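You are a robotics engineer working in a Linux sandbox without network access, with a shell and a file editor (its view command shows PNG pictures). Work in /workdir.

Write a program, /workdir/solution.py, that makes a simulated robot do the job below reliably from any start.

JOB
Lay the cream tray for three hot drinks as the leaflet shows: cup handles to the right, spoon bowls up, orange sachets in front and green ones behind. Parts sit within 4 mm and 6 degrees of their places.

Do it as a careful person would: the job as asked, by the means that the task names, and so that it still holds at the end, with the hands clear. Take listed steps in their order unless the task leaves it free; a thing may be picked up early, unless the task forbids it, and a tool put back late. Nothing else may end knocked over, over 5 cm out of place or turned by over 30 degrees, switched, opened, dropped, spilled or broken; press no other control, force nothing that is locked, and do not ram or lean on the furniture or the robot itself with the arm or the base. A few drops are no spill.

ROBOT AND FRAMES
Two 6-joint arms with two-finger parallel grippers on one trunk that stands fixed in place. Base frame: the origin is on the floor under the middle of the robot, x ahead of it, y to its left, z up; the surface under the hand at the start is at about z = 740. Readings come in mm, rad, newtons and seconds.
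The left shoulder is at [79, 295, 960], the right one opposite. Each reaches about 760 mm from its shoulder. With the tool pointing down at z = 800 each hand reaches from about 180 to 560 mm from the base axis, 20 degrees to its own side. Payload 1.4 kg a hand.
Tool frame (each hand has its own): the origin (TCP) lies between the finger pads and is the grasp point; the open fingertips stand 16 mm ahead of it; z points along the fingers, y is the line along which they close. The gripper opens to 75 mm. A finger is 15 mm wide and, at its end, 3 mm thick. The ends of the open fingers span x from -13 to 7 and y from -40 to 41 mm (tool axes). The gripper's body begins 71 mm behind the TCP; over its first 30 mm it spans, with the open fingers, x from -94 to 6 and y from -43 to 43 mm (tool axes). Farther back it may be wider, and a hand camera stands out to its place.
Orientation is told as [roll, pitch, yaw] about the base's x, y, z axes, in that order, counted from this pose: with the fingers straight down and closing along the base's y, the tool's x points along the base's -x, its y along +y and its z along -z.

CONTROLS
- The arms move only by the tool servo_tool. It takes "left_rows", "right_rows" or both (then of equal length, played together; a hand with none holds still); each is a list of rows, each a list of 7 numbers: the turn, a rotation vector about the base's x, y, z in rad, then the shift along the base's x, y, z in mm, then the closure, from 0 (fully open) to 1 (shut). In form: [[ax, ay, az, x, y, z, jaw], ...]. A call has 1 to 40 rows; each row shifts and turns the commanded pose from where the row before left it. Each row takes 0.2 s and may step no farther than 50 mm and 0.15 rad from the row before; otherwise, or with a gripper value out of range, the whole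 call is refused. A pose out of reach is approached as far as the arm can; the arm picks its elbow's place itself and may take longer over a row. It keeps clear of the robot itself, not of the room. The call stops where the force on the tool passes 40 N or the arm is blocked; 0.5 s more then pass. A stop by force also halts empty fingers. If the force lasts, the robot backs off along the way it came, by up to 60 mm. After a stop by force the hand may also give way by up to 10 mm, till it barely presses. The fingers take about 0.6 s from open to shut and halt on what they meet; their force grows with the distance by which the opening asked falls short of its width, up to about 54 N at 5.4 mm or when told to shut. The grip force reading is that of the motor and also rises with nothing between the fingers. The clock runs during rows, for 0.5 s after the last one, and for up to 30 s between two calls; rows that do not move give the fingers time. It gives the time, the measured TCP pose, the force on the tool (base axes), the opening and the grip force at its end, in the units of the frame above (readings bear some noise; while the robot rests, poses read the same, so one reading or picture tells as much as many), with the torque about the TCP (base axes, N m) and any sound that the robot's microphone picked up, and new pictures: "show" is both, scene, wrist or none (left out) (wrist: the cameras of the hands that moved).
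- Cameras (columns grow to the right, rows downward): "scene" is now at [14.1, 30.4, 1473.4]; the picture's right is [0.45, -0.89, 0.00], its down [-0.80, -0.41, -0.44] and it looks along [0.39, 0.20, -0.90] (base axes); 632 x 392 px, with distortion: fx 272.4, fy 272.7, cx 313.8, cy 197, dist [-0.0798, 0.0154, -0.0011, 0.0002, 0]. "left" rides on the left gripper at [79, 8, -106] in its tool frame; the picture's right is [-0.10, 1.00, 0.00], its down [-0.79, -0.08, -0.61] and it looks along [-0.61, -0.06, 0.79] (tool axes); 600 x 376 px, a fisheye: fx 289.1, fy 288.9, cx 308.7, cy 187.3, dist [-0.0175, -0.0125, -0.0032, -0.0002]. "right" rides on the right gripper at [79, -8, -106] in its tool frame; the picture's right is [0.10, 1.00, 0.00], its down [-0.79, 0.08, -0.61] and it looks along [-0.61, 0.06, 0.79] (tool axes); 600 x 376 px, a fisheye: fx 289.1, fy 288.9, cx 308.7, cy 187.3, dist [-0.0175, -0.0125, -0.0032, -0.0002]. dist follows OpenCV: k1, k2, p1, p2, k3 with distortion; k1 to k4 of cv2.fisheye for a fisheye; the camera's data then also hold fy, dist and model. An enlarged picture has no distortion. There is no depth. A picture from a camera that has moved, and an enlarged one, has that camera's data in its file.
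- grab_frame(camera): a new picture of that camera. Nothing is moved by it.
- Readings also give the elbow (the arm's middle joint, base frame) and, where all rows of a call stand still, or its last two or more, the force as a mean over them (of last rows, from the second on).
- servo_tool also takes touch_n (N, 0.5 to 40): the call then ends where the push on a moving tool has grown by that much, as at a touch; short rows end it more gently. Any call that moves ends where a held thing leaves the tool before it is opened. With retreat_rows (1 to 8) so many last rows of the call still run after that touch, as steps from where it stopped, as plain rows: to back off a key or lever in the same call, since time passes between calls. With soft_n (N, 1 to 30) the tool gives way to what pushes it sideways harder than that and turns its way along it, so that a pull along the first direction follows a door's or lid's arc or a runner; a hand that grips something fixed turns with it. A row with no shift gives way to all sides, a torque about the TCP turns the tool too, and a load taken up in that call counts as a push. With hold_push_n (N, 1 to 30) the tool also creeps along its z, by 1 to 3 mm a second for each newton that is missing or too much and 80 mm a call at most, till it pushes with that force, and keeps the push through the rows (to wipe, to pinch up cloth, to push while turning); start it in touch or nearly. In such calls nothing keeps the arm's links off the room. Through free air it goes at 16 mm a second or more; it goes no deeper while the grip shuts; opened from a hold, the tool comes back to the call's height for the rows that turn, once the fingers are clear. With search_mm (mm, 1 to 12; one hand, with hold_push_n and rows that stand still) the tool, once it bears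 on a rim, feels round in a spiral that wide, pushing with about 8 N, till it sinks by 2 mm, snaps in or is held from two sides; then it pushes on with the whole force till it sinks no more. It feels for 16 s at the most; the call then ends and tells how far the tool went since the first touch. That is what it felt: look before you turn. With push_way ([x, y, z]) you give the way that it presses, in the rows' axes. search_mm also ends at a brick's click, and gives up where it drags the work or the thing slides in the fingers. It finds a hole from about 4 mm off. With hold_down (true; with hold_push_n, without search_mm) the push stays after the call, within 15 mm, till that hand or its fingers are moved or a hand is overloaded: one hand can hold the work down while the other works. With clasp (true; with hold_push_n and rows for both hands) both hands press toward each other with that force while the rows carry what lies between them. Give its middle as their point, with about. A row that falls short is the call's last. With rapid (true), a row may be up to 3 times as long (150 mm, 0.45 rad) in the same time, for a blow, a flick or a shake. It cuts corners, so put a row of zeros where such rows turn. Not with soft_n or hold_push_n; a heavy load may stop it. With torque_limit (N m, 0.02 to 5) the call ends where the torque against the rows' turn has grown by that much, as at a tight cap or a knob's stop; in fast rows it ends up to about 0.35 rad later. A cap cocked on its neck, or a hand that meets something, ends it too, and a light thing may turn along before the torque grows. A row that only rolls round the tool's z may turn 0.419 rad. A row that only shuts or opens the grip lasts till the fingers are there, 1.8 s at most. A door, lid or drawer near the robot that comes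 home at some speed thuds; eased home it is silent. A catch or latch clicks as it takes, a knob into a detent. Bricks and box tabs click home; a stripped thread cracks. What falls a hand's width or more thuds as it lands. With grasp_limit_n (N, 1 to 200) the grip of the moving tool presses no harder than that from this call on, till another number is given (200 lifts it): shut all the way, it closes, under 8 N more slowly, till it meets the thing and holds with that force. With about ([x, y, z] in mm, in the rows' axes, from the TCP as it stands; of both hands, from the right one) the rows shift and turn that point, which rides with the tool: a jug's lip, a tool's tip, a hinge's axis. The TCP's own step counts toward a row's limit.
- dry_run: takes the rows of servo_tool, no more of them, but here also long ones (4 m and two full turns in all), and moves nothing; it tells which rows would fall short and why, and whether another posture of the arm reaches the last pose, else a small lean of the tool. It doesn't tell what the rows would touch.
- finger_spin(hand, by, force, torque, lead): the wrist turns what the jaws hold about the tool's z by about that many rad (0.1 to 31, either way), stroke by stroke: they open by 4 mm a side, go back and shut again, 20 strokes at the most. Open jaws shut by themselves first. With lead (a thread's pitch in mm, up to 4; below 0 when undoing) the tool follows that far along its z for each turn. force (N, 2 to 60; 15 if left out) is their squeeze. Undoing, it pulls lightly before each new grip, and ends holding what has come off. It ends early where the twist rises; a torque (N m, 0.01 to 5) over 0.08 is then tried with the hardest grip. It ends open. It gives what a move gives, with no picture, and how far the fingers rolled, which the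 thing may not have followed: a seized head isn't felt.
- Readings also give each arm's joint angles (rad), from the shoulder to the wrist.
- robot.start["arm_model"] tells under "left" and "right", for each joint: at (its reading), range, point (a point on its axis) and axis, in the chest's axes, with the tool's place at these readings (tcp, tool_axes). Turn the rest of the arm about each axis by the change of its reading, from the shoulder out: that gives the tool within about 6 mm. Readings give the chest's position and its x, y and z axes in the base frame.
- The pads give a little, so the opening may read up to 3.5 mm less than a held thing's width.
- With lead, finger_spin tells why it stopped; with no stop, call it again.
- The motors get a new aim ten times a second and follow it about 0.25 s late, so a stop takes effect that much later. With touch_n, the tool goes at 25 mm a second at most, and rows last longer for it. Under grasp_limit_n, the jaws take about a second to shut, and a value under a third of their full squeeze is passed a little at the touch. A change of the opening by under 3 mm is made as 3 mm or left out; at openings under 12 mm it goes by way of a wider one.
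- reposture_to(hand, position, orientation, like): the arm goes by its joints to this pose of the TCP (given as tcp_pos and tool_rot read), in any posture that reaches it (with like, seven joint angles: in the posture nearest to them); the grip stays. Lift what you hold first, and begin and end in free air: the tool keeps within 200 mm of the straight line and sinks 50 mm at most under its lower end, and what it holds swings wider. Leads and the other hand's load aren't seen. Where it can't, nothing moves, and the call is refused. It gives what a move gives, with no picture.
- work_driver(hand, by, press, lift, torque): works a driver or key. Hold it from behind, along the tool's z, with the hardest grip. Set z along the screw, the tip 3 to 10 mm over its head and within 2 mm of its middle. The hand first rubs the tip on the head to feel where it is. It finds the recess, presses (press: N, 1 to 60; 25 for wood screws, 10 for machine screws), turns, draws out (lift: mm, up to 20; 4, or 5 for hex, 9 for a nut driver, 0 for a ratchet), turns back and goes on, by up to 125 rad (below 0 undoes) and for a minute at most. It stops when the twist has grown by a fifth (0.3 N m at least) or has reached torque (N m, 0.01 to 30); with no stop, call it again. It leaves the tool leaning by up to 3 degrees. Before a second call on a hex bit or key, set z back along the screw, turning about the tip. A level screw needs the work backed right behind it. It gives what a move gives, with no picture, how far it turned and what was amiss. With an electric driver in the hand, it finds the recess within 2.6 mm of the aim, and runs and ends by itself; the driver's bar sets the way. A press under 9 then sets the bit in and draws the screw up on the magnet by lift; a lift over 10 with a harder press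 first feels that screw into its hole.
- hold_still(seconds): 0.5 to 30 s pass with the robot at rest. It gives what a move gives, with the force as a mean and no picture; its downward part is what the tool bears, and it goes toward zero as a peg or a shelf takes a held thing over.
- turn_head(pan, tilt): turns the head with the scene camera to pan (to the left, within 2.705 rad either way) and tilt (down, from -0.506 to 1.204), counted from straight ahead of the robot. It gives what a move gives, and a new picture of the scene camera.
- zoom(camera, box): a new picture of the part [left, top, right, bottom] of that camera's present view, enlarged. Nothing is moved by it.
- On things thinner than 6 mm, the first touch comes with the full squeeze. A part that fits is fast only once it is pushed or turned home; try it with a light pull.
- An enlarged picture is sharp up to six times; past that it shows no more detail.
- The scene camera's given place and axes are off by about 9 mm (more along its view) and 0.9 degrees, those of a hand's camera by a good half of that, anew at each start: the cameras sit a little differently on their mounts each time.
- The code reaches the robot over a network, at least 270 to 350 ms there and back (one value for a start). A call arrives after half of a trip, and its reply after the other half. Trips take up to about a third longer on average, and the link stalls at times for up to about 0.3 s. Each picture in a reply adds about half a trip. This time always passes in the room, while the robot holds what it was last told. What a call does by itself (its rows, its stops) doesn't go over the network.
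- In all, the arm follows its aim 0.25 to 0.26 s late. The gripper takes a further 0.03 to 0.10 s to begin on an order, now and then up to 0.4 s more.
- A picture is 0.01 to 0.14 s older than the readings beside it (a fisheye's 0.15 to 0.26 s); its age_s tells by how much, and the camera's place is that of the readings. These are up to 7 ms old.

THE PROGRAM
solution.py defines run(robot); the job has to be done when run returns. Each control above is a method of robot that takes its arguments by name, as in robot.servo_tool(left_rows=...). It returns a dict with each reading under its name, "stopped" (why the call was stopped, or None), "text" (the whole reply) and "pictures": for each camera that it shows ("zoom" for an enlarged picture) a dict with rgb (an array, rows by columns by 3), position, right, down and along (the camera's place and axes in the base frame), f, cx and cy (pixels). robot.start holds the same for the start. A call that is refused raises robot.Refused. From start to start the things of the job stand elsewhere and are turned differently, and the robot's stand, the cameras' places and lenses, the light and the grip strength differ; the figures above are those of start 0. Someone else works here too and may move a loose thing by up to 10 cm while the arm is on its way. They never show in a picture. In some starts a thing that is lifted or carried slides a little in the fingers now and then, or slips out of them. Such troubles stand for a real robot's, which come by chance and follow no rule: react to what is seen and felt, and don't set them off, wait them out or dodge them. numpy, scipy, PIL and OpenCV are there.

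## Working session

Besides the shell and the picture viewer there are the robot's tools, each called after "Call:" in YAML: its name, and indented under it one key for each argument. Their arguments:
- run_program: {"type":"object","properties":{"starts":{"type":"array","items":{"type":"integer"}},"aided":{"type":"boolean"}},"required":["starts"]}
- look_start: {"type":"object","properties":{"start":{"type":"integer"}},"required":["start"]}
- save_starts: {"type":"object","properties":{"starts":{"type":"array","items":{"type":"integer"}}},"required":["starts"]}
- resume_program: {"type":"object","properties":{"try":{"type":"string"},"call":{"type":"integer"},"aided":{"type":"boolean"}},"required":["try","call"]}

Start 0 reads:
clock: 0.0
left_tcp_pos: [324.7, 227.7, 969.4]
left_tool_rot: [0.005, -0.009, -0.009]
left_wrist_force: [-0.6, -0.5, 0.2]
left_torque: [0.01, 0.01, 0.0]
left_grip_width: 75.0
left_finger_force: 0.0
left_joint angles: [0.234, 0.166, 0.0, 1.686, 1.283, 1.578, 0.225]
left_elbow: [122.0, 285.1, 1220.1]
right_tcp_pos: [279.0, -436.2, 969.6]
right_tool_rot: [-0.002, 0.01, -0.01]
right_wrist_force: [0.6, 0.1, 0.1]
right_torque: [0.03, 0.02, 0.0]
right_grip_width: 75.0
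right_finger_force: 0.0
right_joint angles: [-0.475, 0.101, 0.0, 1.763, 1.286, 1.578, -0.464]
right_elbow: [101.0, -321.2, 1222.9]
chest position: [-0.0, -0.1, 959.9]
chest axes: [[1.0, 0.0, 0.0], [0.0, 1.0, 0.0], [0.0, 0.0, 1.0]]
head pan, tilt: [0.468, 1.119]
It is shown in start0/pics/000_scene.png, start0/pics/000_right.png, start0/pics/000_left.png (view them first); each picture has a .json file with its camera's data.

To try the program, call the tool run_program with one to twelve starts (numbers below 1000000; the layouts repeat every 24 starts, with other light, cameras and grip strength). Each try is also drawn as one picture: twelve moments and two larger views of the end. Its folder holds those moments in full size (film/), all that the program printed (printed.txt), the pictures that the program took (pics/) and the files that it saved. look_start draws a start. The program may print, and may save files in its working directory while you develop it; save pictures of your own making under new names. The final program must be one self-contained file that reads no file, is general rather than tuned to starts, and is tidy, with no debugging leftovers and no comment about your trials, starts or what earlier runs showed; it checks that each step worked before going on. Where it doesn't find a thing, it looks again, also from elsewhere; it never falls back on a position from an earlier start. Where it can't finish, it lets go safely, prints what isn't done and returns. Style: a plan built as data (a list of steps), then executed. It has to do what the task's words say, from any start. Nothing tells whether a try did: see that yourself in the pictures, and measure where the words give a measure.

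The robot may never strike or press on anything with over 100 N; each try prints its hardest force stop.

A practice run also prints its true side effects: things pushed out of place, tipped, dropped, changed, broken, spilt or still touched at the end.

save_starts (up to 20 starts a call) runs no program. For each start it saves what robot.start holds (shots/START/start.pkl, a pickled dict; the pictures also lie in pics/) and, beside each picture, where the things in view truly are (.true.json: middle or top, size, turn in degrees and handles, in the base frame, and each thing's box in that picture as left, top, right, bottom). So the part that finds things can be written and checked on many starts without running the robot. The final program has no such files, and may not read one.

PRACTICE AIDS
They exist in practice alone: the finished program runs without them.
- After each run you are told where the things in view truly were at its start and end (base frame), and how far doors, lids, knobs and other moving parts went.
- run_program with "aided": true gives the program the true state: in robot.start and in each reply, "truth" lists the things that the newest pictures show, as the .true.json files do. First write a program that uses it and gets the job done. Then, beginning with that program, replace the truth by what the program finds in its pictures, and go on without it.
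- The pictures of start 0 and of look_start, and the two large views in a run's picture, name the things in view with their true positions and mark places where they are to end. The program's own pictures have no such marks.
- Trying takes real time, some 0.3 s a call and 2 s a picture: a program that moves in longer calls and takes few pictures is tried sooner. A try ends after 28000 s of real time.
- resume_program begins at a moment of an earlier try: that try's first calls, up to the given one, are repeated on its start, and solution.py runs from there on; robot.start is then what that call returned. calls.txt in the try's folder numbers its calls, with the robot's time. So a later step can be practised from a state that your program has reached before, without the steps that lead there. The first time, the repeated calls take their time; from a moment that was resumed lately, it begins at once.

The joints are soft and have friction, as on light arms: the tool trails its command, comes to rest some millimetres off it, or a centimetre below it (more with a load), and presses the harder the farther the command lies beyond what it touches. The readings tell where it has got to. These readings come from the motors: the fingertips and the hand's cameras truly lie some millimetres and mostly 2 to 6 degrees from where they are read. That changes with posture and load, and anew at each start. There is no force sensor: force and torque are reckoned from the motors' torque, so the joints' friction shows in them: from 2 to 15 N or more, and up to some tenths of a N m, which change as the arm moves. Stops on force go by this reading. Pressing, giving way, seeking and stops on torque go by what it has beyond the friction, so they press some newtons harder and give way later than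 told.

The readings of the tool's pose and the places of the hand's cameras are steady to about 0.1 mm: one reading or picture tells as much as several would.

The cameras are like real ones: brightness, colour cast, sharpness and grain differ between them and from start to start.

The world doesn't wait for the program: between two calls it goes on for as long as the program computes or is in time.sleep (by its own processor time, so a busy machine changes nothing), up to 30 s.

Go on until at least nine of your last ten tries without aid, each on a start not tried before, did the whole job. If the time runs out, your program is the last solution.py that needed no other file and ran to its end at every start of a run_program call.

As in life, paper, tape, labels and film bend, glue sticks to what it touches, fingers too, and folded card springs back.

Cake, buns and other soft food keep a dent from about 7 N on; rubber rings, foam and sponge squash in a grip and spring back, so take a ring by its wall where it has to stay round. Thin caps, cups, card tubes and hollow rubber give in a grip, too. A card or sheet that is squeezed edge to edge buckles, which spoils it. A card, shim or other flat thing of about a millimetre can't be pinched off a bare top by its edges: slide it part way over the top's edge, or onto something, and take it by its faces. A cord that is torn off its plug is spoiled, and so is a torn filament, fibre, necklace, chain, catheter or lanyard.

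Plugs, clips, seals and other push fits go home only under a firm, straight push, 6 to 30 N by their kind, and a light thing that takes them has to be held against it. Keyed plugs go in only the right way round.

```bash
cd /workdir; ls -laR . | head -50; cat start0/pics/*.json; nproc; free -g; python3 -V; pip list 2>/dev/null
```

```text
.:
total 16
drwxr-xr-x  4 agent agent 4096 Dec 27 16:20 .
drwxr-xr-x 22 root  root  4096 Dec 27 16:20 ..
drwxr-xr-x  2 agent agent 4096 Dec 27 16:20 pics
drwxr-xr-x  3 agent agent 4096 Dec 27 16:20 start0

./pics:
total 8
drwxr-xr-x 2 agent agent 4096 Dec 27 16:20 .
drwxr-xr-x 4 agent agent 4096 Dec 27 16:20 ..

./start0:
total 12
drwxr-xr-x 3 agent agent 4096 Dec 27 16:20 .
drwxr-xr-x 4 agent agent 4096 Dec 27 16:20 ..
drwxr-xr-x 2 agent agent 4096 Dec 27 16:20 pics

./start0/pics:
total 972
drwxr-xr-x 2 agent agent   4096 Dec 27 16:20 .
drwxr-xr-x 3 agent agent   4096 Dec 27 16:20 ..
-rw-r--r-- 1 agent agent    276 Jan  1  1970 000_left.json
-rw-r--r-- 1 agent agent 327122 Jan  1  1970 000_left.png
-rw-r--r-- 1 agent agent    272 Jan  1  1970 000_right.json
-rw-r--r-- 1 agent agent 323282 Jan  1  1970 000_right.png
-rw-r--r-- 1 agent agent    272 Jan  1  1970 000_scene.json
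-rw-r--r-- 1 agent agent 322930 Jan  1  1970 000_scene.png
{"position": [244.5, 235.8, 1074.9], "right": [0.1043, 0.9945, 0.0041], "down": [0.7823, -0.0846, 0.6172], "along": [0.6142, -0.0612, -0.7868], "f": 289.1, "cx": 308.7, "cy": 187.3, "fy": 288.9, "dist": [-0.0175, -0.0125, -0.0032, -0.0002], "model": "fisheye", "age_s": 0.207}{"position": [201.0, -443.1, 1076.6], "right": [-0.0887, 0.996, -0.0025], "down": [0.7951, 0.0723, 0.6022], "along": [0.6, 0.0515, -0.7983], "f": 289.1, "cx": 308.7, "cy": 187.3, "fy": 288.9, "dist": [-0.0175, -0.0125, -0.0032, -0.0002], "model": "fisheye", "age_s": 0.22}{"position": [14.1, 30.4, 1473.4], "right": [0.4513, -0.8924, 0.0], "down": [-0.8031, -0.4061, -0.436], "along": [0.3891, 0.1968, -0.8999], "f": 272.4, "cx": 313.8, "cy": 197.0, "fy": 272.7, "dist": [-0.0798, 0.0154, -0.0011, 0.0002, 0], "model": "radial", "age_s": 0.032}2
               total        used        free      shared  buff/cache   available
Mem:               3           0           3           0           0           3
Swap:              0           0           0
Python 3.13.15
```

View /workdir/start0/pics/000_scene.png

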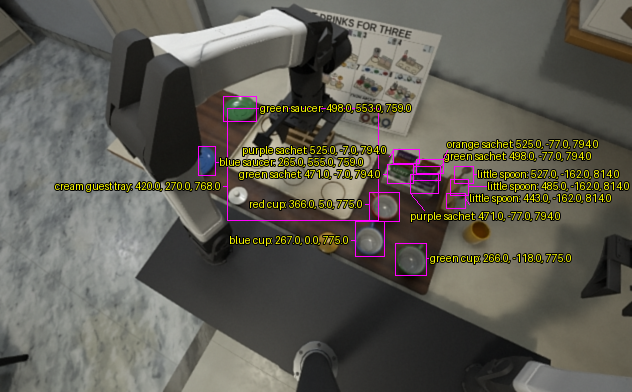

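View /workdir/start0/pics/000_left.png

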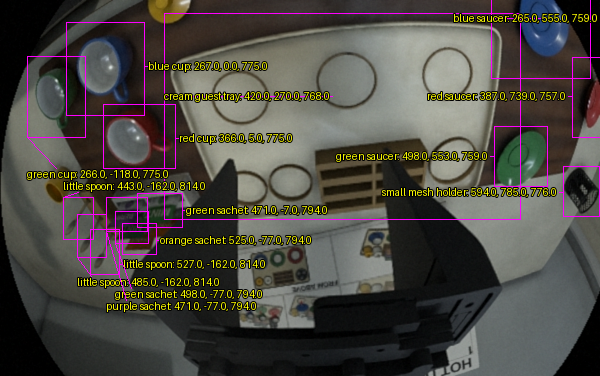

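View /workdir/start0/pics/000_right.png

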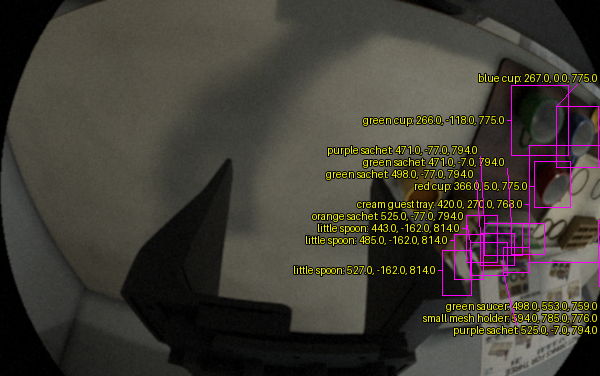

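Call:
save_starts:
  starts: [0,1,2,3,4,5,6,7,8,9,10,11]

```text
shots/0: start.pkl, pics/000_scene.true.json, pics/000_right.true.json, pics/000_left.true.json
shots/1: start.pkl, pics/000_scene.true.json, pics/000_right.true.json, pics/000_left.true.json
shots/2: start.pkl, pics/000_scene.true.json, pics/000_right.true.json, pics/000_left.true.json
shots/3: start.pkl, pics/000_scene.true.json, pics/000_right.true.json, pics/000_left.true.json
shots/4: start.pkl, pics/000_scene.true.json, pics/000_right.true.json, pics/000_left.true.json
shots/5: start.pkl, pics/000_scene.true.json, pics/000_right.true.json, pics/000_left.true.json
shots/6: start.pkl, pics/000_scene.true.json, pics/000_right.true.json, pics/000_left.true.json
shots/7: start.pkl, pics/000_scene.true.json, pics/000_right.true.json, pics/000_left.true.json
shots/8: start.pkl, pics/000_scene.true.json, pics/000_right.true.json, pics/000_left.true.json
shots/9: start.pkl, pics/000_scene.true.json, pics/000_right.true.json, pics/000_left.true.json
shots/10: start.pkl, pics/000_scene.true.json, pics/000_right.true.json, pics/000_left.true.json
shots/11: start.pkl, pics/000_scene.true.json, pics/000_right.true.json, pics/000_left.true.json
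```

```bash
cd /workdir; ls shots/0/pics; cat shots/0/pics/000_scene.true.json; echo; python3 -c "
import pickle
s=pickle.load(open('shots/0/start.pkl','rb'))
for k,v in s.items():
    if k=='pictures':
        for c,p in v.items(): print(c,{a:(b if a!='rgb' else b.shape) for a,b in p.items()})
    else: print(k,':',v)
"; python3 -c "import numpy,scipy,cv2,PIL;print(numpy.__version__,scipy.__version__,cv2.__version__,PIL.__version__)"; python3 -c "import matplotlib"; python3 -c "import numba";python3 -c "import torch"; which gcc
```

```text
000_left.json
000_left.png
000_left.true.json
000_right.json
000_right.png
000_right.true.json
000_scene.json
000_scene.png
000_scene.true.json
{"time_s": 0.0, "things": [{"name": "cream guest tray", "centre": [420.0, 270.0, 768.0], "size": [400.0, 260.0, 38.0], "yaw": -90.0, "tilt": 0, "foot_top_z": [749.0, 787.0], "box": [227, 108, 378, 220]}, {"name": "red saucer", "centre": [387.0, 739.0, 757.0], "size": [110.0, 110.0, 20.0], "yaw": -95.0, "tilt": 15, "foot_top_z": [732.0, 782.0]}, {"name": "red cup", "centre": [366.0, 5.0, 775.0], "size": [96.0, 72.0, 53.0], "yaw": 60.0, "tilt": 0, "foot_top_z": [749.0, 802.0], "box": [369, 192, 399, 221]}, {"name": "green saucer", "centre": [498.0, 553.0, 759.0], "size": [110.0, 110.0, 20.0], "yaw": 105.0, "tilt": 0, "foot_top_z": [749.0, 769.0], "box": [223, 96, 256, 121]}, {"name": "green cup", "centre": [266.0, -118.0, 775.0], "size": [96.0, 72.0, 53.0], "yaw": -15.0, "tilt": 0, "foot_top_z": [749.0, 802.0], "box": [395, 243, 426, 275]}, {"name": "blue saucer", "centre": [265.0, 555.0, 759.0], "size": [110.0, 110.0, 20.0], "yaw": -90.0, "tilt": 0, "foot_top_z": [749.0, 769.0], "box": [198, 146, 215, 175]}, {"name": "blue cup", "centre": [267.0, 0.0, 775.0], "size": [96.0, 72.0, 53.0], "yaw":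 10.0, "tilt": 0, "foot_top_z": [749.0, 802.0], "box": [355, 221, 384, 256]}, {"name": "small mesh holder", "centre": [594.0, 785.0, 776.0], "size": [72.0, 72.0, 72.0], "yaw": 174.0, "tilt": 0, "foot_top_z": [740.0, 812.0]}, {"name": "little spoon", "centre": [443.0, -162.0, 814.0], "size": [23.0, 5.0, 122.0], "yaw": -90.0, "tilt": 0, "foot_top_z": [753.0, 875.0], "box": [446, 193, 465, 208]}, {"name": "little spoon", "centre": [485.0, -162.0, 814.0], "size": [23.0, 5.0, 122.0], "yaw": -90.0, "tilt": 0, "foot_top_z": [753.0, 875.0], "box": [450, 179, 468, 195]}, {"name": "little spoon", "centre": [527.0, -162.0, 814.0], "size": [23.0, 5.0, 122.0], "yaw": -90.0, "tilt": 0, "foot_top_z": [753.0, 875.0], "box": [454, 166, 473, 183]}, {"name": "green sachet", "centre": [498.0, -77.0, 794.0], "size": [60.0, 7.0, 82.0], "yaw": -90.0, "tilt": 0, "foot_top_z": [753.0, 835.0], "box": [413, 166, 440, 180]}, {"name": "green sachet", "centre": [471.0, -7.0, 794.0], "size": [60.0, 7.0, 82.0], "yaw": -90.0, "tilt": 0, "foot_top_z": [753.0, 835.0], "box": [387, 164, 413, 183]}, {"name": "purple sachet", "centre": [525.0, -7.0, 794.0], "size": [60.0, 7.0, 82.0], "yaw": -90.0, "tilt": 0, "foot_top_z": [753.0, 835.0], "box": [393, 149, 419, 163]}, {"name": "purple sachet", "centre": [471.0, -77.0, 794.0], "size": [60.0, 7.0, 82.0], "yaw": -90.0, "tilt": 0, "foot_top_z": [753.0, 835.0], "box": [410, 174, 438, 193]}, {"name": "orange sachet", "centre": [525.0, -77.0, 794.0], "size": [60.0, 7.0, 82.0], "yaw": -90.0, "tilt": 0, "foot_top_z": [753.0, 835.0], "box": [416, 159, 443, 173]}]}
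stopped : None
text : clock: 0.0
left_tcp_pos: [324.7, 227.7, 969.4]
left_tool_rot: [0.005, -0.009, -0.009]
left_wrist_force: [-0.6, -0.5, 0.2]
left_torque: [0.01, 0.01, 0.0]
left_grip_width: 75.0
left_finger_force: 0.0
left_joint angles: [0.234, 0.166, 0.0, 1.686, 1.283, 1.578, 0.225]
left_elbow: [122.0, 285.1, 1220.1]
right_tcp_pos: [279.0, -436.2, 969.6]
right_tool_rot: [-0.002, 0.01, -0.01]
right_wrist_force: [0.6, 0.1, 0.1]
right_torque: [0.03, 0.02, 0.0]
right_grip_width: 75.0
right_finger_force: 0.0
right_joint angles: [-0.475, 0.101, 0.0, 1.763, 1.286, 1.578, -0.464]
right_elbow: [101.0, -321.2, 1222.9]
chest position: [-0.0, -0.1, 959.9]
chest axes: [[1.0, 0.0, 0.0], [0.0, 1.0, 0.0], [0.0, 0.0, 1.0]]
head pan, tilt: [0.468, 1.119]
clock : 0.0
left_tcp_pos : [324.7, 227.7, 969.4]
left_tool_rot : [0.005, -0.009, -0.009]
left_wrist_force : [-0.6, -0.5, 0.2]
left_torque : [0.01, 0.01, 0.0]
left_grip_width : 75.0
left_finger_force : 0.0
left_joint angles : [0.234, 0.166, 0.0, 1.686, 1.283, 1.578, 0.225]
left_elbow : [122.0, 285.1, 1220.1]
right_tcp_pos : [279.0, -436.2, 969.6]
right_tool_rot : [-0.002, 0.01, -0.01]
right_wrist_force : [0.6, 0.1, 0.1]
right_torque : [0.03, 0.02, 0.0]
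right_grip_width : 75.0
right_finger_force : 0.0
right_joint angles : [-0.475, 0.101, 0.0, 1.763, 1.286, 1.578, -0.464]
right_elbow : [101.0, -321.2, 1222.9]
chest position : [-0.0, -0.1, 959.9]
chest axes : [[1.0, 0.0, 0.0], [0.0, 1.0, 0.0], [0.0, 0.0, 1.0]]
head pan, tilt : [0.468, 1.119]
scene {'position': array([  14.1,   30.4, 1473.4]), 'right': array([ 0.4513, -0.8924,  0.    ]), 'down': array([-0.8031, -0.4061, -0.436 ]), 'along': array([ 0.3891,  0.1968, -0.8999]), 'f': 272.4, 'cx': 313.8, 'cy': 197.0, 'fy': 272.7, 'dist': array([-0.0798,  0.0154, -0.0011,  0.0002,  0.    ]), 'model': 'radial', 'age_s': 0.032, 'rgb': (392, 632, 3)}
right {'position': array([ 201. , -443.1, 1076.6]), 'right': array([-0.0887,  0.996 , -0.0025]), 'down': array([0.7951, 0.0723, 0.6022]), 'along': array([ 0.6   ,  0.0515, -0.7983]), 'f': 289.1, 'cx': 308.7, 'cy': 187.3, 'fy': 288.9, 'dist': array([-0.0175, -0.0125, -0.0032, -0.0002]), 'model': 'fisheye', 'age_s': 0.22, 'rgb': (376, 600, 3)}
left {'position': array([ 244.5,  235.8, 1074.9]), 'right': array([0.1043, 0.9945, 0.0041]), 'down': array([ 0.7823, -0.0846,  0.6172]), 'along': array([ 0.6142, -0.0612, -0.7868]), 'f': 289.1, 'cx': 308.7, 'cy': 187.3, 'fy': 288.9, 'dist': array([-0.0175, -0.0125, -0.0032, -0.0002]), 'model': 'fisheye', 'age_s': 0.207, 'rgb': (376, 600, 3)}
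arm_model : {'left': {'at': [0.23387, 0.16563, 0.0, 1.68599, 1.28317, 1.57725, 0.22497], 'range': [[-2.58309, 3.01942], [-1.53589, 2.05949], [0.0, 0.0], [0.03491, 3.05433], [-1.53589, 1.53589], [0.03491, 3.10669], [-2.05949, 2.05949]], 'point': [[60.0, 300.0, -40.9], [79.4, 295.3, 0.0], [79.4, 295.3, 0.0], [121.8, 285.3, 260.4], [367.0, 226.9, 250.1], [405.9, 217.6, 176.4], [367.7, 226.9, 140.8]], 'axis': [[0.0, 0.0, -1.0], [0.2317, 0.9728, 0.0], [0.0, 0.0, 0.0], [0.2317, 0.9728, 0.0], [0.2317, 0.9728, 0.0], [0.9728, -0.2317, 0.0068], [-0.0082, -0.0047, 1.0]], 'slides': [False, False, False, False, False, False, False], 'tcp': [324.8, 227.9, 9.5], 'tool_axes': [[-0.9999, 0.0089, -0.0081], [0.0089, 1.0, 0.0048], [0.0082, 0.0047, -1.0]]}, 'right': {'at': [-0.4749, 0.10088, 0.0, 1.76296, 1.28666, 1.57795, -0.46426], 'range': [[-2.58309, 3.01942], [-1.53589, 2.05949], [0.0, 0.0], [0.03491, 3.05433], [-1.53589, 1.53589], [0.03491, 3.10669], [-2.05949, 2.05949]], 'point': [[60.0, -300.0, -40.9], [77.8, -309.1, 0.0], [77.8, -309.1, 0.0], [101.4, -321.3, 262.7], [325.4, -436.5, 249.4], [360.0, -454.2, 175.0], [324.5, -436.3, 140.1]], 'axis': [[0.0, 0.0, 1.0], [0.4573, 0.8893, 0.0], [0.0, 0.0, 0.0], [0.4573, 0.8893, 0.0], [0.4573, 0.8893, 0.0], [-0.8893, 0.4572, 0.0088], [-0.0111, -0.0024, -0.9999]], 'slides': [False, False, False, False, False, False, False], 'tcp': [279.0, -436.1, 9.6], 'tool_axes': [[-0.9999, 0.0107, 0.0111], [0.0107, 0.9999, -0.0026], [-0.0111, -0.0024, -0.9999]]}}
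2.3.5 1.16.1 4.12.0 12.3.0Traceback (most recent call last):
  File "<string>", line 1, in <module>
    import matplotlib
ModuleNotFoundError: No module named 'matplotlib'
Traceback (most recent call last):
  File "<string>", line 1, in <module>
    import numba
ModuleNotFoundError: No module named 'numba'
Traceback (most recent call last):
  File "<string>", line 1, in <module>
    import torch
ModuleNotFoundError: No module named 'torch'
which: no gcc in (/usr/local/sbin:/usr/local/bin:/usr/sbin:/usr/bin:/sbin:/bin)
```

Call:
save_starts:
  starts: [12,13,14,15,16,17,18,19,20,21,22,23]

```text
shots/12: start.pkl, pics/000_scene.true.json, pics/000_right.true.json, pics/000_left.true.json
shots/13: start.pkl, pics/000_scene.true.json, pics/000_right.true.json, pics/000_left.true.json
shots/14: start.pkl, pics/000_scene.true.json, pics/000_right.true.json, pics/000_left.true.json
shots/15: start.pkl, pics/000_scene.true.json, pics/000_right.true.json, pics/000_left.true.json
shots/16: start.pkl, pics/000_scene.true.json, pics/000_right.true.json, pics/000_left.true.json
shots/17: start.pkl, pics/000_scene.true.json, pics/000_right.true.json, pics/000_left.true.json
shots/18: start.pkl, pics/000_scene.true.json, pics/000_right.true.json, pics/000_left.true.json
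shots/19: start.pkl, pics/000_scene.true.json, pics/000_right.true.json, pics/000_left.true.json
shots/20: start.pkl, pics/000_scene.true.json, pics/000_right.true.json, pics/000_left.true.json
shots/21: start.pkl, pics/000_scene.true.json, pics/000_right.true.json, pics/000_left.true.json
shots/22: start.pkl, pics/000_scene.true.json, pics/000_right.true.json, pics/000_left.true.json
shots/23: start.pkl, pics/000_scene.true.json, pics/000_right.true.json, pics/000_left.true.json
```

```bash
cd /workdir; cat > summ.py <<'E'
import json,pickle,glob
for s in range(24):
    st=pickle.load(open(f'shots/{s}/start.pkl','rb'))
    things={}
    for c in ['scene','left','right']:
        for t in json.load(open(f'shots/{s}/pics/000_{c}.true.json'))['things']:
            things[(t['name'],tuple(t['centre']))]=t
    print('== start',s,st['left_tcp_pos'],st['right_tcp_pos'],st['head pan, tilt'],st['chest position'])
    for k,t in sorted(things.items()):
        print('   ',t['name'],t['centre'],t['size'],'yaw',t['yaw'],'tilt',t['tilt'],t['foot_top_z'],{a:b for a,b in t.items() if a not in('name','centre','size','yaw','tilt','foot_top_z','box')} or '')
E
python3 summ.py | head -120
python3 -c "
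import cv2,numpy as np
for k in range(4):
    ims=[cv2.imread(f'shots/{s}/pics/000_scene.png') for s in range(6*k,6*k+6)]
    cv2.imwrite(f'm{k}.png',np.vstack([np.hstack(ims[i:i+2]) for i in (0,2,4)]))
"
```

```text
== start 0 [324.7, 227.7, 969.4] [279.0, -436.2, 969.6] [0.468, 1.119] [-0.0, -0.1, 959.9]
    blue cup [267.0, 0.0, 775.0] [96.0, 72.0, 53.0] yaw 10.0 tilt 0 [749.0, 802.0] 
    blue saucer [265.0, 555.0, 759.0] [110.0, 110.0, 20.0] yaw -90.0 tilt 0 [749.0, 769.0] 
    cream guest tray [420.0, 270.0, 768.0] [400.0, 260.0, 38.0] yaw -90.0 tilt 0 [749.0, 787.0] 
    green cup [266.0, -118.0, 775.0] [96.0, 72.0, 53.0] yaw -15.0 tilt 0 [749.0, 802.0] 
    green sachet [471.0, -7.0, 794.0] [60.0, 7.0, 82.0] yaw -90.0 tilt 0 [753.0, 835.0] 
    green sachet [498.0, -77.0, 794.0] [60.0, 7.0, 82.0] yaw -90.0 tilt 0 [753.0, 835.0] 
    green saucer [498.0, 553.0, 759.0] [110.0, 110.0, 20.0] yaw 105.0 tilt 0 [749.0, 769.0] 
    little spoon [443.0, -162.0, 814.0] [23.0, 5.0, 122.0] yaw -90.0 tilt 0 [753.0, 875.0] 
    little spoon [485.0, -162.0, 814.0] [23.0, 5.0, 122.0] yaw -90.0 tilt 0 [753.0, 875.0] 
    little spoon [527.0, -162.0, 814.0] [23.0, 5.0, 122.0] yaw -90.0 tilt 0 [753.0, 875.0] 
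    orange sachet [525.0, -77.0, 794.0] [60.0, 7.0, 82.0] yaw -90.0 tilt 0 [753.0, 835.0] 
    purple sachet [471.0, -77.0, 794.0] [60.0, 7.0, 82.0] yaw -90.0 tilt 0 [753.0, 835.0] 
    purple sachet [525.0, -7.0, 794.0] [60.0, 7.0, 82.0] yaw -90.0 tilt 0 [753.0, 835.0] 
    red cup [366.0, 5.0, 775.0] [96.0, 72.0, 53.0] yaw 60.0 tilt 0 [749.0, 802.0] 
    red saucer [387.0, 739.0, 757.0] [110.0, 110.0, 20.0] yaw -95.0 tilt 15 [732.0, 782.0] 
    small mesh holder [594.0, 785.0, 776.0] [72.0, 72.0, 72.0] yaw 174.0 tilt 0 [740.0, 812.0] 
== start 1 [271.3, 451.0, 968.7] [363.1, -208.4, 969.7] [0.201, 1.096] [0.1, 0.0, 959.9]
    blue cup [313.0, -84.0, 775.0] [96.0, 72.0, 53.0] yaw 10.0 tilt 0 [749.0, 802.0] 
    blue saucer [277.0, 480.0, 759.0] [110.0, 110.0, 20.0] yaw -3.0 tilt 0 [749.0, 769.0] 
    cream guest tray [466.0, 186.0, 768.0] [400.0, 260.0, 38.0] yaw -90.0 tilt 0 [749.0, 787.0] 
    green cup [313.0, -202.0, 775.0] [96.0, 72.0, 53.0] yaw -15.0 tilt 0 [749.0, 802.0] 
    green sachet [517.0, -91.0, 794.0] [60.0, 7.0, 82.0] yaw -90.0 tilt 0 [753.0, 835.0] 
    green sachet [544.0, -161.0, 794.0] [60.0, 7.0, 82.0] yaw -90.0 tilt 0 [753.0, 835.0] 
    green saucer [531.0, 476.0, 759.0] [110.0, 110.0, 20.0] yaw -90.0 tilt 0 [749.0, 769.0] 
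    little spoon [490.0, -246.0, 814.0] [23.0, 5.0, 122.0] yaw -90.0 tilt 0 [753.0, 875.0] 
    little spoon [532.0, -246.0, 814.0] [23.0, 5.0, 122.0] yaw -90.0 tilt 0 [753.0, 875.0] 
    little spoon [574.0, -246.0, 814.0] [23.0, 5.0, 122.0] yaw -90.0 tilt 0 [753.0, 875.0] 
    orange sachet [571.0, -161.0, 794.0] [60.0, 7.0, 82.0] yaw -90.0 tilt 0 [753.0, 835.0] 
    purple sachet [517.0, -161.0, 794.0] [60.0, 7.0, 82.0] yaw -90.0 tilt 0 [753.0, 835.0] 
    purple sachet [571.0, -91.0, 794.0] [60.0, 7.0, 82.0] yaw -90.0 tilt 0 [753.0, 835.0] 
    red cup [412.0, -79.0, 775.0] [96.0, 72.0, 53.0] yaw 60.0 tilt 0 [749.0, 802.0] 
    red saucer [413.0, 623.0, 759.0] [110.0, 110.0, 20.0] yaw 99.0 tilt 0 [749.0, 769.0] 
    small mesh holder [703.0, 494.0, 776.0] [72.0, 72.0, 72.0] yaw 71.0 tilt 0 [740.0, 812.0] 
== start 2 [284.7, 178.5, 1000.9] [269.3, -444.7, 966.9] [0.18, 1.059] [0.0, -0.0, 959.9]
    blue cup [267.0, -50.0, 775.0] [96.0, 72.0, 53.0] yaw 10.0 tilt 0 [749.0, 802.0] 
    blue saucer [265.0, 505.0, 759.0] [110.0, 110.0, 20.0] yaw -90.0 tilt 0 [749.0, 769.0] 
    cream guest tray [420.0, 220.0, 768.0] [400.0, 260.0, 38.0] yaw -90.0 tilt 0 [749.0, 787.0] 
    green cup [279.0, -177.0, 775.0] [96.0, 72.0, 53.0] yaw -128.0 tilt 0 [749.0, 802.0] 
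    green sachet [471.0, -57.0, 794.0] [60.0, 7.0, 82.0] yaw -90.0 tilt 0 [753.0, 835.0] 
    green sachet [498.0, -127.0, 794.0] [60.0, 7.0, 82.0] yaw -90.0 tilt 0 [753.0, 835.0] 
    green saucer [551.0, 527.0, 759.0] [110.0, 110.0, 20.0] yaw -91.0 tilt 0 [749.0, 769.0] 
    little spoon [443.0, -212.0, 814.0] [23.0, 5.0, 122.0] yaw -90.0 tilt 0 [753.0, 875.0] 
    little spoon [485.0, -212.0, 814.0] [23.0, 5.0, 122.0] yaw -90.0 tilt 0 [753.0, 875.0] 
    little spoon [527.0, -212.0, 814.0] [23.0, 5.0, 122.0] yaw -90.0 tilt 0 [753.0, 875.0] 
    orange sachet [525.0, -127.0, 794.0] [60.0, 7.0, 82.0] yaw -90.0 tilt 0 [753.0, 835.0] 
    purple sachet [471.0, -127.0, 794.0] [60.0, 7.0, 82.0] yaw -90.0 tilt 0 [753.0, 835.0] 
    purple sachet [525.0, -57.0, 794.0] [60.0, 7.0, 82.0] yaw -90.0 tilt 0 [753.0, 835.0] 
    red cup [366.0, -45.0, 775.0] [96.0, 72.0, 53.0] yaw 60.0 tilt 0 [749.0, 802.0] 
    red saucer [360.0, 615.0, 759.0] [110.0, 110.0, 20.0] yaw -90.0 tilt 0 [749.0, 769.0] 
    small mesh holder [494.0, 659.0, 785.0] [72.0, 72.0, 72.0] yaw 171.0 tilt 0 [749.0, 821.0] 
== start 3 [309.4, 125.2, 969.9] [262.1, -461.1, 969.9] [0.293, 1.086] [-0.1, -0.1, 960.1]
    blue cup [267.0, -50.0, 775.0] [96.0, 72.0, 53.0] yaw 10.0 tilt 0 [749.0, 802.0] 
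    blue saucer [246.0, 532.0, 759.0] [110.0, 110.0, 20.0] yaw -64.0 tilt 0 [749.0, 769.0] 
    cream guest tray [420.0, 220.0, 768.0] [400.0, 260.0, 38.0] yaw -90.0 tilt 0 [749.0, 787.0] 
    green cup [267.0, -168.0, 775.0] [96.0, 72.0, 53.0] yaw -15.0 tilt 0 [749.0, 802.0] 
    green sachet [471.0, -57.0, 794.0] [60.0, 7.0, 82.0] yaw -90.0 tilt 0 [753.0, 835.0] 
    green sachet [498.0, -127.0, 794.0] [60.0, 7.0, 82.0] yaw -90.0 tilt 0 [753.0, 835.0] 
    green saucer [485.0, 510.0, 759.0] [110.0, 110.0, 20.0] yaw -90.0 tilt 0 [749.0, 769.0] 
    little spoon [444.0, -212.0, 814.0] [23.0, 5.0, 122.0] yaw -90.0 tilt 0 [753.0, 875.0] 
    little spoon [486.0, -212.0, 814.0] [23.0, 5.0, 122.0] yaw -90.0 tilt 0 [753.0, 875.0] 
    little spoon [528.0, -212.0, 814.0] [23.0, 5.0, 122.0] yaw -90.0 tilt 0 [753.0, 875.0] 
    orange sachet [525.0, -127.0, 794.0] [60.0, 7.0, 82.0] yaw -90.0 tilt 0 [753.0, 835.0] 
    purple sachet [471.0, -127.0, 794.0] [60.0, 7.0, 82.0] yaw -90.0 tilt 0 [753.0, 835.0] 
    purple sachet [525.0, -57.0, 794.0] [60.0, 7.0, 82.0] yaw -90.0 tilt 0 [753.0, 835.0] 
    red cup [366.0, -45.0, 775.0] [96.0, 72.0, 53.0] yaw 60.0 tilt 0 [749.0, 802.0] 
    red saucer [351.0, 688.0, 757.0] [110.0, 110.0, 20.0] yaw -168.0 tilt 16 [730.0, 785.0] 
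    small mesh holder [691.0, 535.0, 776.0] [72.0, 72.0, 72.0] yaw 108.0 tilt 0 [740.0, 812.0] 
== start 4 [322.1, 96.7, 969.6] [296.6, -153.6, 997.8] [0.206, 1.075] [0.2, 0.0, 960.0]
    blue cup [317.0, -100.0, 775.0] [96.0, 72.0, 53.0] yaw 10.0 tilt 0 [749.0, 802.0] 
    blue saucer [300.0, 469.0, 759.0] [110.0, 110.0, 20.0] yaw -69.0 tilt 0 [749.0, 769.0] 
    cream guest tray [470.0, 170.0, 768.0] [400.0, 260.0, 38.0] yaw -90.0 tilt 0 [749.0, 787.0] 
    green cup [341.0, -207.0, 775.0] [96.0, 72.0, 53.0] yaw 0.0 tilt 0 [749.0, 802.0] 
    green sachet [521.0, -107.0, 794.0] [60.0, 7.0, 82.0] yaw -90.0 tilt 0 [753.0, 835.0] 
    green sachet [548.0, -177.0, 794.0] [60.0, 7.0, 82.0] yaw -90.0 tilt 0 [753.0, 835.0] 
    green saucer [650.0, 670.0, 750.0] [110.0, 110.0, 20.0] yaw -131.0 tilt 0 [740.0, 760.0] 
    little spoon [493.0, -262.0, 814.0] [23.0, 5.0, 122.0] yaw -90.0 tilt 0 [753.0, 875.0] 
    little spoon [535.0, -262.0, 814.0] [23.0, 5.0, 122.0] yaw -90.0 tilt 0 [753.0, 875.0] 
    little spoon [577.0, -262.0, 814.0] [23.0, 5.0, 122.0] yaw -90.0 tilt 0 [753.0, 875.0] 
    orange sachet [575.0, -177.0, 794.0] [60.0, 7.0, 82.0] yaw -90.0 tilt 0 [753.0, 835.0] 
    purple sachet [521.0, -177.0, 794.0] [60.0, 7.0, 82.0] yaw -90.0 tilt 0 [753.0, 835.0] 
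    purple sachet [575.0, -107.0, 794.0] [60.0, 7.0, 82.0] yaw -90.0 tilt 0 [753.0, 835.0] 
    red cup [416.0, -95.0, 775.0] [96.0, 72.0, 53.0] yaw 60.0 tilt 0 [749.0, 802.0] 
    red saucer [479.0, 497.0, 759.0] [110.0, 110.0, 20.0] yaw 33.0 tilt 0 [749.0, 769.0] 
    small mesh holder [712.0, 491.0, 776.0] [72.0, 72.0, 72.0] yaw -28.0 tilt 0 [740.0, 812.0] 
== start 5 [240.2, 487.0, 969.6] [278.1, -435.5, 999.9] [0.251, 1.087] [-0.1, 0.0, 959.9]
    blue cup [260.0, -33.0, 775.0] [96.0, 72.0, 53.0] yaw 9.0 tilt 0 [749.0, 802.0] 
    blue saucer [265.0, 522.0, 759.0] [110.0, 110.0, 20.0] yaw -91.0 tilt 0 [749.0, 769.0] 
    cream guest tray [416.0, 235.0, 768.0] [400.0, 260.0, 38.0] yaw -91.0 tilt 0 [749.0, 787.0] 
    green cup [258.0, -151.0, 775.0] [96.0, 72.0, 53.0] yaw -16.0 tilt 0 [749.0, 802.0] 
    green sachet [464.0, -42.0, 794.0] [60.0, 7.0, 82.0] yaw -91.0 tilt 0 [753.0, 835.0] 
    green sachet [490.0, -113.0, 794.0] [60.0, 7.0, 82.0] yaw -91.0 tilt 0 [753.0, 835.0] 
    green saucer [584.0, 574.0, 755.0] [110.0, 110.0, 20.0] yaw -20.0 tilt 10 [733.0, 777.0] 
    little spoon [435.0, -197.0, 814.0] [23.0, 5.0, 122.0] yaw -91.0 tilt 0 [753.0, 875.0] 
    little spoon [477.0, -198.0, 814.0] [23.0, 5.0, 122.0] yaw -91.0 tilt 0 [753.0, 875.0] 
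    little spoon [519.0, -198.0, 814.0] [23.0, 5.0, 122.0] yaw -91.0 tilt 0 [753.0, 875.0] 
    orange sachet [517.0, -113.0, 794.0] [60.0, 7.0, 82.0] yaw -91.0 tilt 0 [753.0, 835.0] 
    purple sachet [463.0, -112.0, 794.0] [60.0, 7.0, 82.0] yaw -91.0 tilt 0 [753.0, 835.0] 
    purple sachet [518.0, -43.0, 794.0] [60.0, 7.0, 82.0] yaw -91.0 tilt 0 [753.0, 835.0] 
    red cup [359.0, -29.0, 775.0] [96.0, 72.0, 53.0] yaw 59.0 tilt 0 [749.0, 802.0] 
    red saucer [367.0, 676.0, 759.0] [110.0, 110.0, 20.0] yaw -120.0 tilt 0 [749.0, 769.0] 
    small mesh holder [528.0, 743.0, 776.0] [72.0, 72.0, 72.0] yaw 164.0 tilt 0 [740.0, 812.0] 
== start 6 [312.7, 117.6, 970.1] [243.2, -477.9, 969.2] [0.244, 1.133] [0.0, 0.1, 960.1]
    blue cup [267.0, -100.0, 775.0] [96.0, 72.0, 53.0] yaw 10.0 tilt 0 [749.0, 802.0] 
    blue saucer [265.0, 455.0, 759.0] [110.0, 110.0, 20.0] yaw -90.0 tilt 0 [749.0, 769.0] 
    cream guest tray [420.0, 170.0, 768.0] [400.0, 260.0, 38.0] yaw -90.0 tilt 0 [749.0, 787.0] 
    green cup [267.0, -218.0, 775.0] [96.0, 72.0, 53.0] yaw -15.0 tilt 0 [749.0, 802.0] 
    green sachet [471.0, -107.0, 794.0] [60.0, 7.0, 82.0] yaw -90.0 tilt 0 [753.0, 835.0] 
    green sachet [498.0, -177.0, 794.0] [60.0, 7.0, 82.0] yaw -90.0 tilt 0 [753.0, 835.0] 
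    green saucer [485.0, 460.0, 759.0] [110.0, 110.0, 20.0] yaw -90.0 tilt 0 [749.0, 769.0] 
    little spoon [444.0, -262.0, 814.0] [23.0, 5.0, 122.0] yaw -90.0 tilt 0 [753.0, 875.0] 
    little spoon [486.0, -262.0, 814.0] [23.0, 5.0, 122.0] yaw -90.0 tilt 0 [753.0, 875.0] 
    little spoon [528.0, -262.0, 814.0] [23.0, 5.0, 122.0] yaw -90.0 tilt 0 [753.0, 875.0] 
    orange sachet [525.0, -177.0, 794.0] [60.0, 7.0, 82.0] yaw -90.0 tilt 0 [753.0, 835.0] 
    purple sachet [471.0, -177.0, 794.0] [60.0, 7.0, 82.0] yaw -90.0 tilt 0 [753.0, 835.0] 
    purple sachet [525.0, -107.0, 794.0] [60.0, 7.0, 82.0] yaw -90.0 tilt 0 [753.0, 835.0] 
    red cup [366.0, -95.0, 775.0] [96.0, 72.0, 53.0] yaw 60.0 tilt 0 [749.0, 802.0] 
    red saucer [245.0, 668.0, 752.0] [110.0, 110.0, 20.0] yaw 2.0 tilt 3 [739.0, 765.0] 
    small mesh holder [654.0, 546.0, 776.0] [72.0, 72.0, 72.0] yaw -131.0 tilt 0 [740.0, 812.0] 
== start 7 [220.5, 500.9, 1026.8] [289.3, -413.2, 968.2] [0.578, 1.065] [-0.2, 0.1, 960.0]Traceback (most recent call last):
  File "/workdir/summ.py", line 10, in <module>
    print('   ',t['name'],t['centre'],t['size'],'yaw',t['yaw'],'tilt',t['tilt'],t['foot_top_z'],{a:b for a,b in t.items() if a not in('name','centre','size','yaw','tilt','foot_top_z','box')} or '')
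    ~~~~~^^^^^^^^^^^^^^^^^^^^^^^^^^^^^^^^^^^^^^^^^^^^^^^^^^^^^^^^^^^^^^^^^^^^^^^^^^^^^^^^^^^^^^^^^^^^^^^^^^^^^^^^^^^^^^^^^^^^^^^^^^^^^^^^^^^^^^^^^^^^^^^^^^^^^^^^^^^^^^^^^^^^^^^^^^^^^^^^^^^^^^^^^^^^
BrokenPipeError: [Errno 32] Broken pipe
```

View /workdir/m0.png

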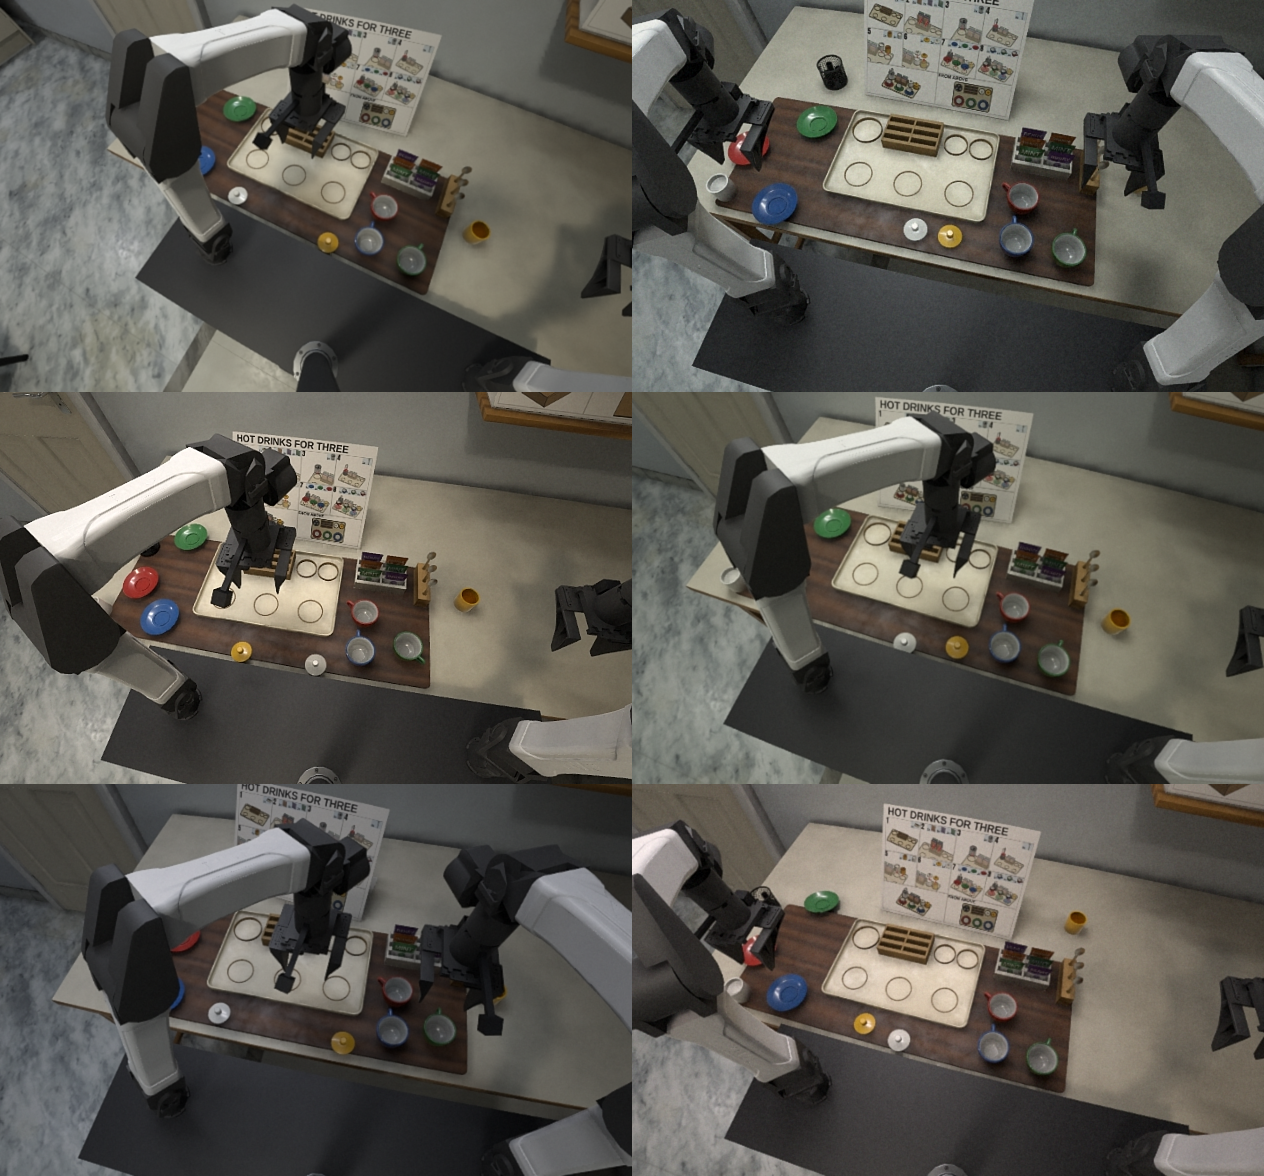

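```bash
cd /workdir; cat > solution.py <<'E'
import numpy as np
def run(robot):
    r=robot.turn_head(pan=0.25,tilt=0.85)
    print(r['text'])
    p=r['pictures']['scene']
    def px(P):
        d=np.array(P,float)-p['position']
        return p['cx']+p['f']*d@p['right']/(d@p['along']),p['cy']+p['f']*d@p['down']/(d@p['along'])
    u,v=px([660,186,880])
    for box in ([u-90,v-80,u+90,v+70],[u-85,v-70,u+10,v-5],[u-10,v-70,u+85,v-5],[u-85,v-15,u+10,v+50],[u-10,v-15,u+85,v+50]):
        z=robot.zoom(camera='scene',box=[int(b) for b in box])
        print(z['text'], {k:(v if k!='rgb' else v.shape) for k,v in z['pictures']['zoom'].items()})
E
```

```text
(no output)
```

Call:
run_program:
  starts: [1]

```text
start 1: the program ran to its end; ended at 5 s after 6 calls; force stops 0; side effects: none; picture: runs/003_start1/film.png
truly, at the start (base frame, mm): cream guest tray middle [466.0, 186.0, 768.0], turned -90.0 degrees; red saucer middle [413.0, 623.0, 759.0], turned 99.0 degrees; red cup middle [412.0, -79.0, 775.0], turned 60.0 degrees; green saucer middle [531.0, 476.0, 759.0], turned -90.0 degrees; green cup middle [313.0, -202.0, 775.0], turned -15.0 degrees; blue saucer middle [277.0, 480.0, 759.0], turned -3.0 degrees; blue cup middle [313.0, -84.0, 775.0], turned 10.0 degrees; small mesh holder middle [703.0, 494.0, 776.0], turned 71.0 degrees; little spoon middle [490.0, -246.0, 814.0], turned -90.0 degrees; little spoon middle [532.0, -246.0, 814.0], turned -90.0 degrees; little spoon middle [574.0, -246.0, 814.0], turned -90.0 degrees; green sachet middle [544.0, -161.0, 794.0], turned -90.0 degrees; green sachet middle [517.0, -91.0, 794.0], turned -90.0 degrees; purple sachet middle [571.0, -91.0, 794.0], turned -90.0 degrees; purple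 sachet middle [517.0, -161.0, 794.0], turned -90.0 degrees; orange sachet middle [571.0, -161.0, 794.0], turned -90.0 degrees
truly, at the end (base frame, mm): cream guest tray middle [466.0, 186.0, 768.0], turned -90.0 degrees; red saucer middle [413.0, 623.0, 759.0], turned 99.0 degrees; red cup middle [412.0, -79.0, 775.0], turned 60.0 degrees; green saucer middle [531.0, 476.0, 759.0], turned -90.0 degrees; green cup middle [313.0, -202.0, 775.0], turned -15.0 degrees; blue saucer middle [277.0, 480.0, 759.0], turned -3.0 degrees; blue cup middle [313.0, -84.0, 775.0], turned 10.0 degrees; small mesh holder middle [703.0, 494.0, 776.0], turned 71.0 degrees; little spoon middle [490.0, -246.0, 814.0], turned -90.0 degrees; little spoon middle [532.0, -246.0, 814.0], turned -90.0 degrees; little spoon middle [574.0, -246.0, 814.0], turned -90.0 degrees; green sachet middle [544.0, -161.0, 794.0], turned -90.0 degrees; green sachet middle [517.0, -91.0, 794.0], turned -90.0 degrees; purple sachet middle [571.0, -91.0, 794.0], turned -90.0 degrees; purple sachet middle [517.0, -161.0, 794.0], turned -90.0 degrees; orange sachet middle [571.0, -161.0, 794.0], turned -90.0 degrees
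clock: 1.4
left_tcp_pos: [271.3, 451.0, 968.7]
left_tool_rot: [0.005, 0.001, 0.01]
left_wrist_force: [0.7, -0.2, 0.0]
left_torque: [0.01, -0.02, 0.02]
left_grip_width: 75.0
left_finger_force: 0.1
left_joint angles: [-0.532, 0.094, 0.0, 1.772, 1.274, 1.576, -0.524]
left_elbow: [99.0, 323.1, 1223.1]
right_tcp_pos: [363.0, -208.2, 969.7]
right_tool_rot: [0.01, -0.004, 0.009]
right_wrist_force: [-0.2, 0.7, 0.8]
right_torque: [-0.01, 0.01, -0.01]
right_grip_width: 75.0
right_finger_force: 0.1
right_joint angles: [0.255, 0.33, 0.0, 1.48, 1.326, 1.562, 0.246]
right_elbow: [162.0, -273.1, 1210.0]
chest position: [0.1, 0.0, 959.9]
chest axes: [[1.0, 0.0, 0.0], [0.0, 1.0, 0.0], [0.0, 0.0, 1.0]]
head pan, tilt: [0.251, 0.85]
2.57 times; it has an f, cx and cy of its own {'position': array([  37.9,   21.5, 1494.3]), 'right': array([ 0.2485, -0.9686,  0.    ]), 'down': array([-0.7274, -0.1866, -0.6603]), 'along': array([ 0.6396,  0.1641, -0.751 ]), 'f': 879.9, 'cx': 323.4, 'cy': 288.4, 'age_s': 0.037, 'rgb': (389, 632, 3)}
5.90 times; it has an f, cx and cy of its own {'position': array([  37.9,   21.5, 1494.3]), 'right': array([ 0.2485, -0.9686,  0.    ]), 'down': array([-0.7274, -0.1866, -0.6603]), 'along': array([ 0.6396,  0.1641, -0.751 ]), 'f': 2021.0, 'cx': 556.4, 'cy': 601.7, 'age_s': 0.023, 'rgb': (389, 632, 3)}
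5.91 times; it has an f, cx and cy of its own {'position': array([  37.9,   21.5, 1494.3]), 'right': array([ 0.2485, -0.9686,  0.    ]), 'down': array([-0.7274, -0.1866, -0.6603]), 'along': array([ 0.6396,  0.1641, -0.751 ]), 'f': 2023.8, 'cx': 108.7, 'cy': 602.0, 'age_s': 0.029, 'rgb': (389, 632, 3)}
5.95 times; it has an f, cx and cy of its own {'position': array([  37.9,   21.5, 1494.3]), 'right': array([ 0.2485, -0.9686,  0.    ]), 'down': array([-0.7274, -0.1866, -0.6603]), 'along': array([ 0.6396,  0.1641, -0.751 ]), 'f': 2040.1, 'cx': 557.4, 'cy': 275.3, 'age_s': 0.028, 'rgb': (389, 632, 3)}
5.97 times; it has an f, cx and cy of its own {'position': array([  37.9,   21.5, 1494.3]), 'right': array([ 0.2485, -0.9686,  0.    ]), 'down': array([-0.7274, -0.1866, -0.6603]), 'along': array([ 0.6396,  0.1641, -0.751 ]), 'f': 2045.6, 'cx': 107.5, 'cy': 275.5, 'age_s': 0.021, 'rgb': (389, 632, 3)}
```

```bash
cd /workdir; ls -R runs/003_start1; cat runs/003_start1/calls.txt; python3 -c "
import cv2,numpy as np,glob
f=sorted(glob.glob('runs/003_start1/pics/*zoom*.png'));print(f)
ims=[cv2.imread(x) for x in f[1:]]
cv2.imwrite('m.png',cv2.resize(np.vstack([np.hstack(ims[:2]),np.hstack(ims[2:])]),None,fx=1.4,fy=1.4,interpolation=cv2.INTER_CUBIC))
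"
```

```text
runs/003_start1:
calls.txt
film
film.png
pics
printed.txt
solution.py

runs/003_start1/film:
00_0s.png
01_0s.png
02_0s.png
03_1s.png
04_1s.png
05_1s.png
06_1s.png
07_1s.png
08_1s.png
09_5s.png
10_5s.png
11_5s.png

runs/003_start1/pics:
000_left.json
000_left.png
000_right.json
000_right.png
000_scene.json
000_scene.png
001_scene.json
001_scene.png
002_zoom.json
002_zoom.png
003_zoom.json
003_zoom.png
004_zoom.json
004_zoom.png
005_zoom.json
005_zoom.png
006_zoom.json
006_zoom.png
1 1.4 s turn_head
2 1.9 s zoom
3 2.6 s zoom
4 3.2 s zoom
5 3.8 s zoom
6 4.4 s zoom
['runs/003_start1/pics/002_zoom.png', 'runs/003_start1/pics/003_zoom.png', 'runs/003_start1/pics/004_zoom.png', 'runs/003_start1/pics/005_zoom.png', 'runs/003_start1/pics/006_zoom.png']
```

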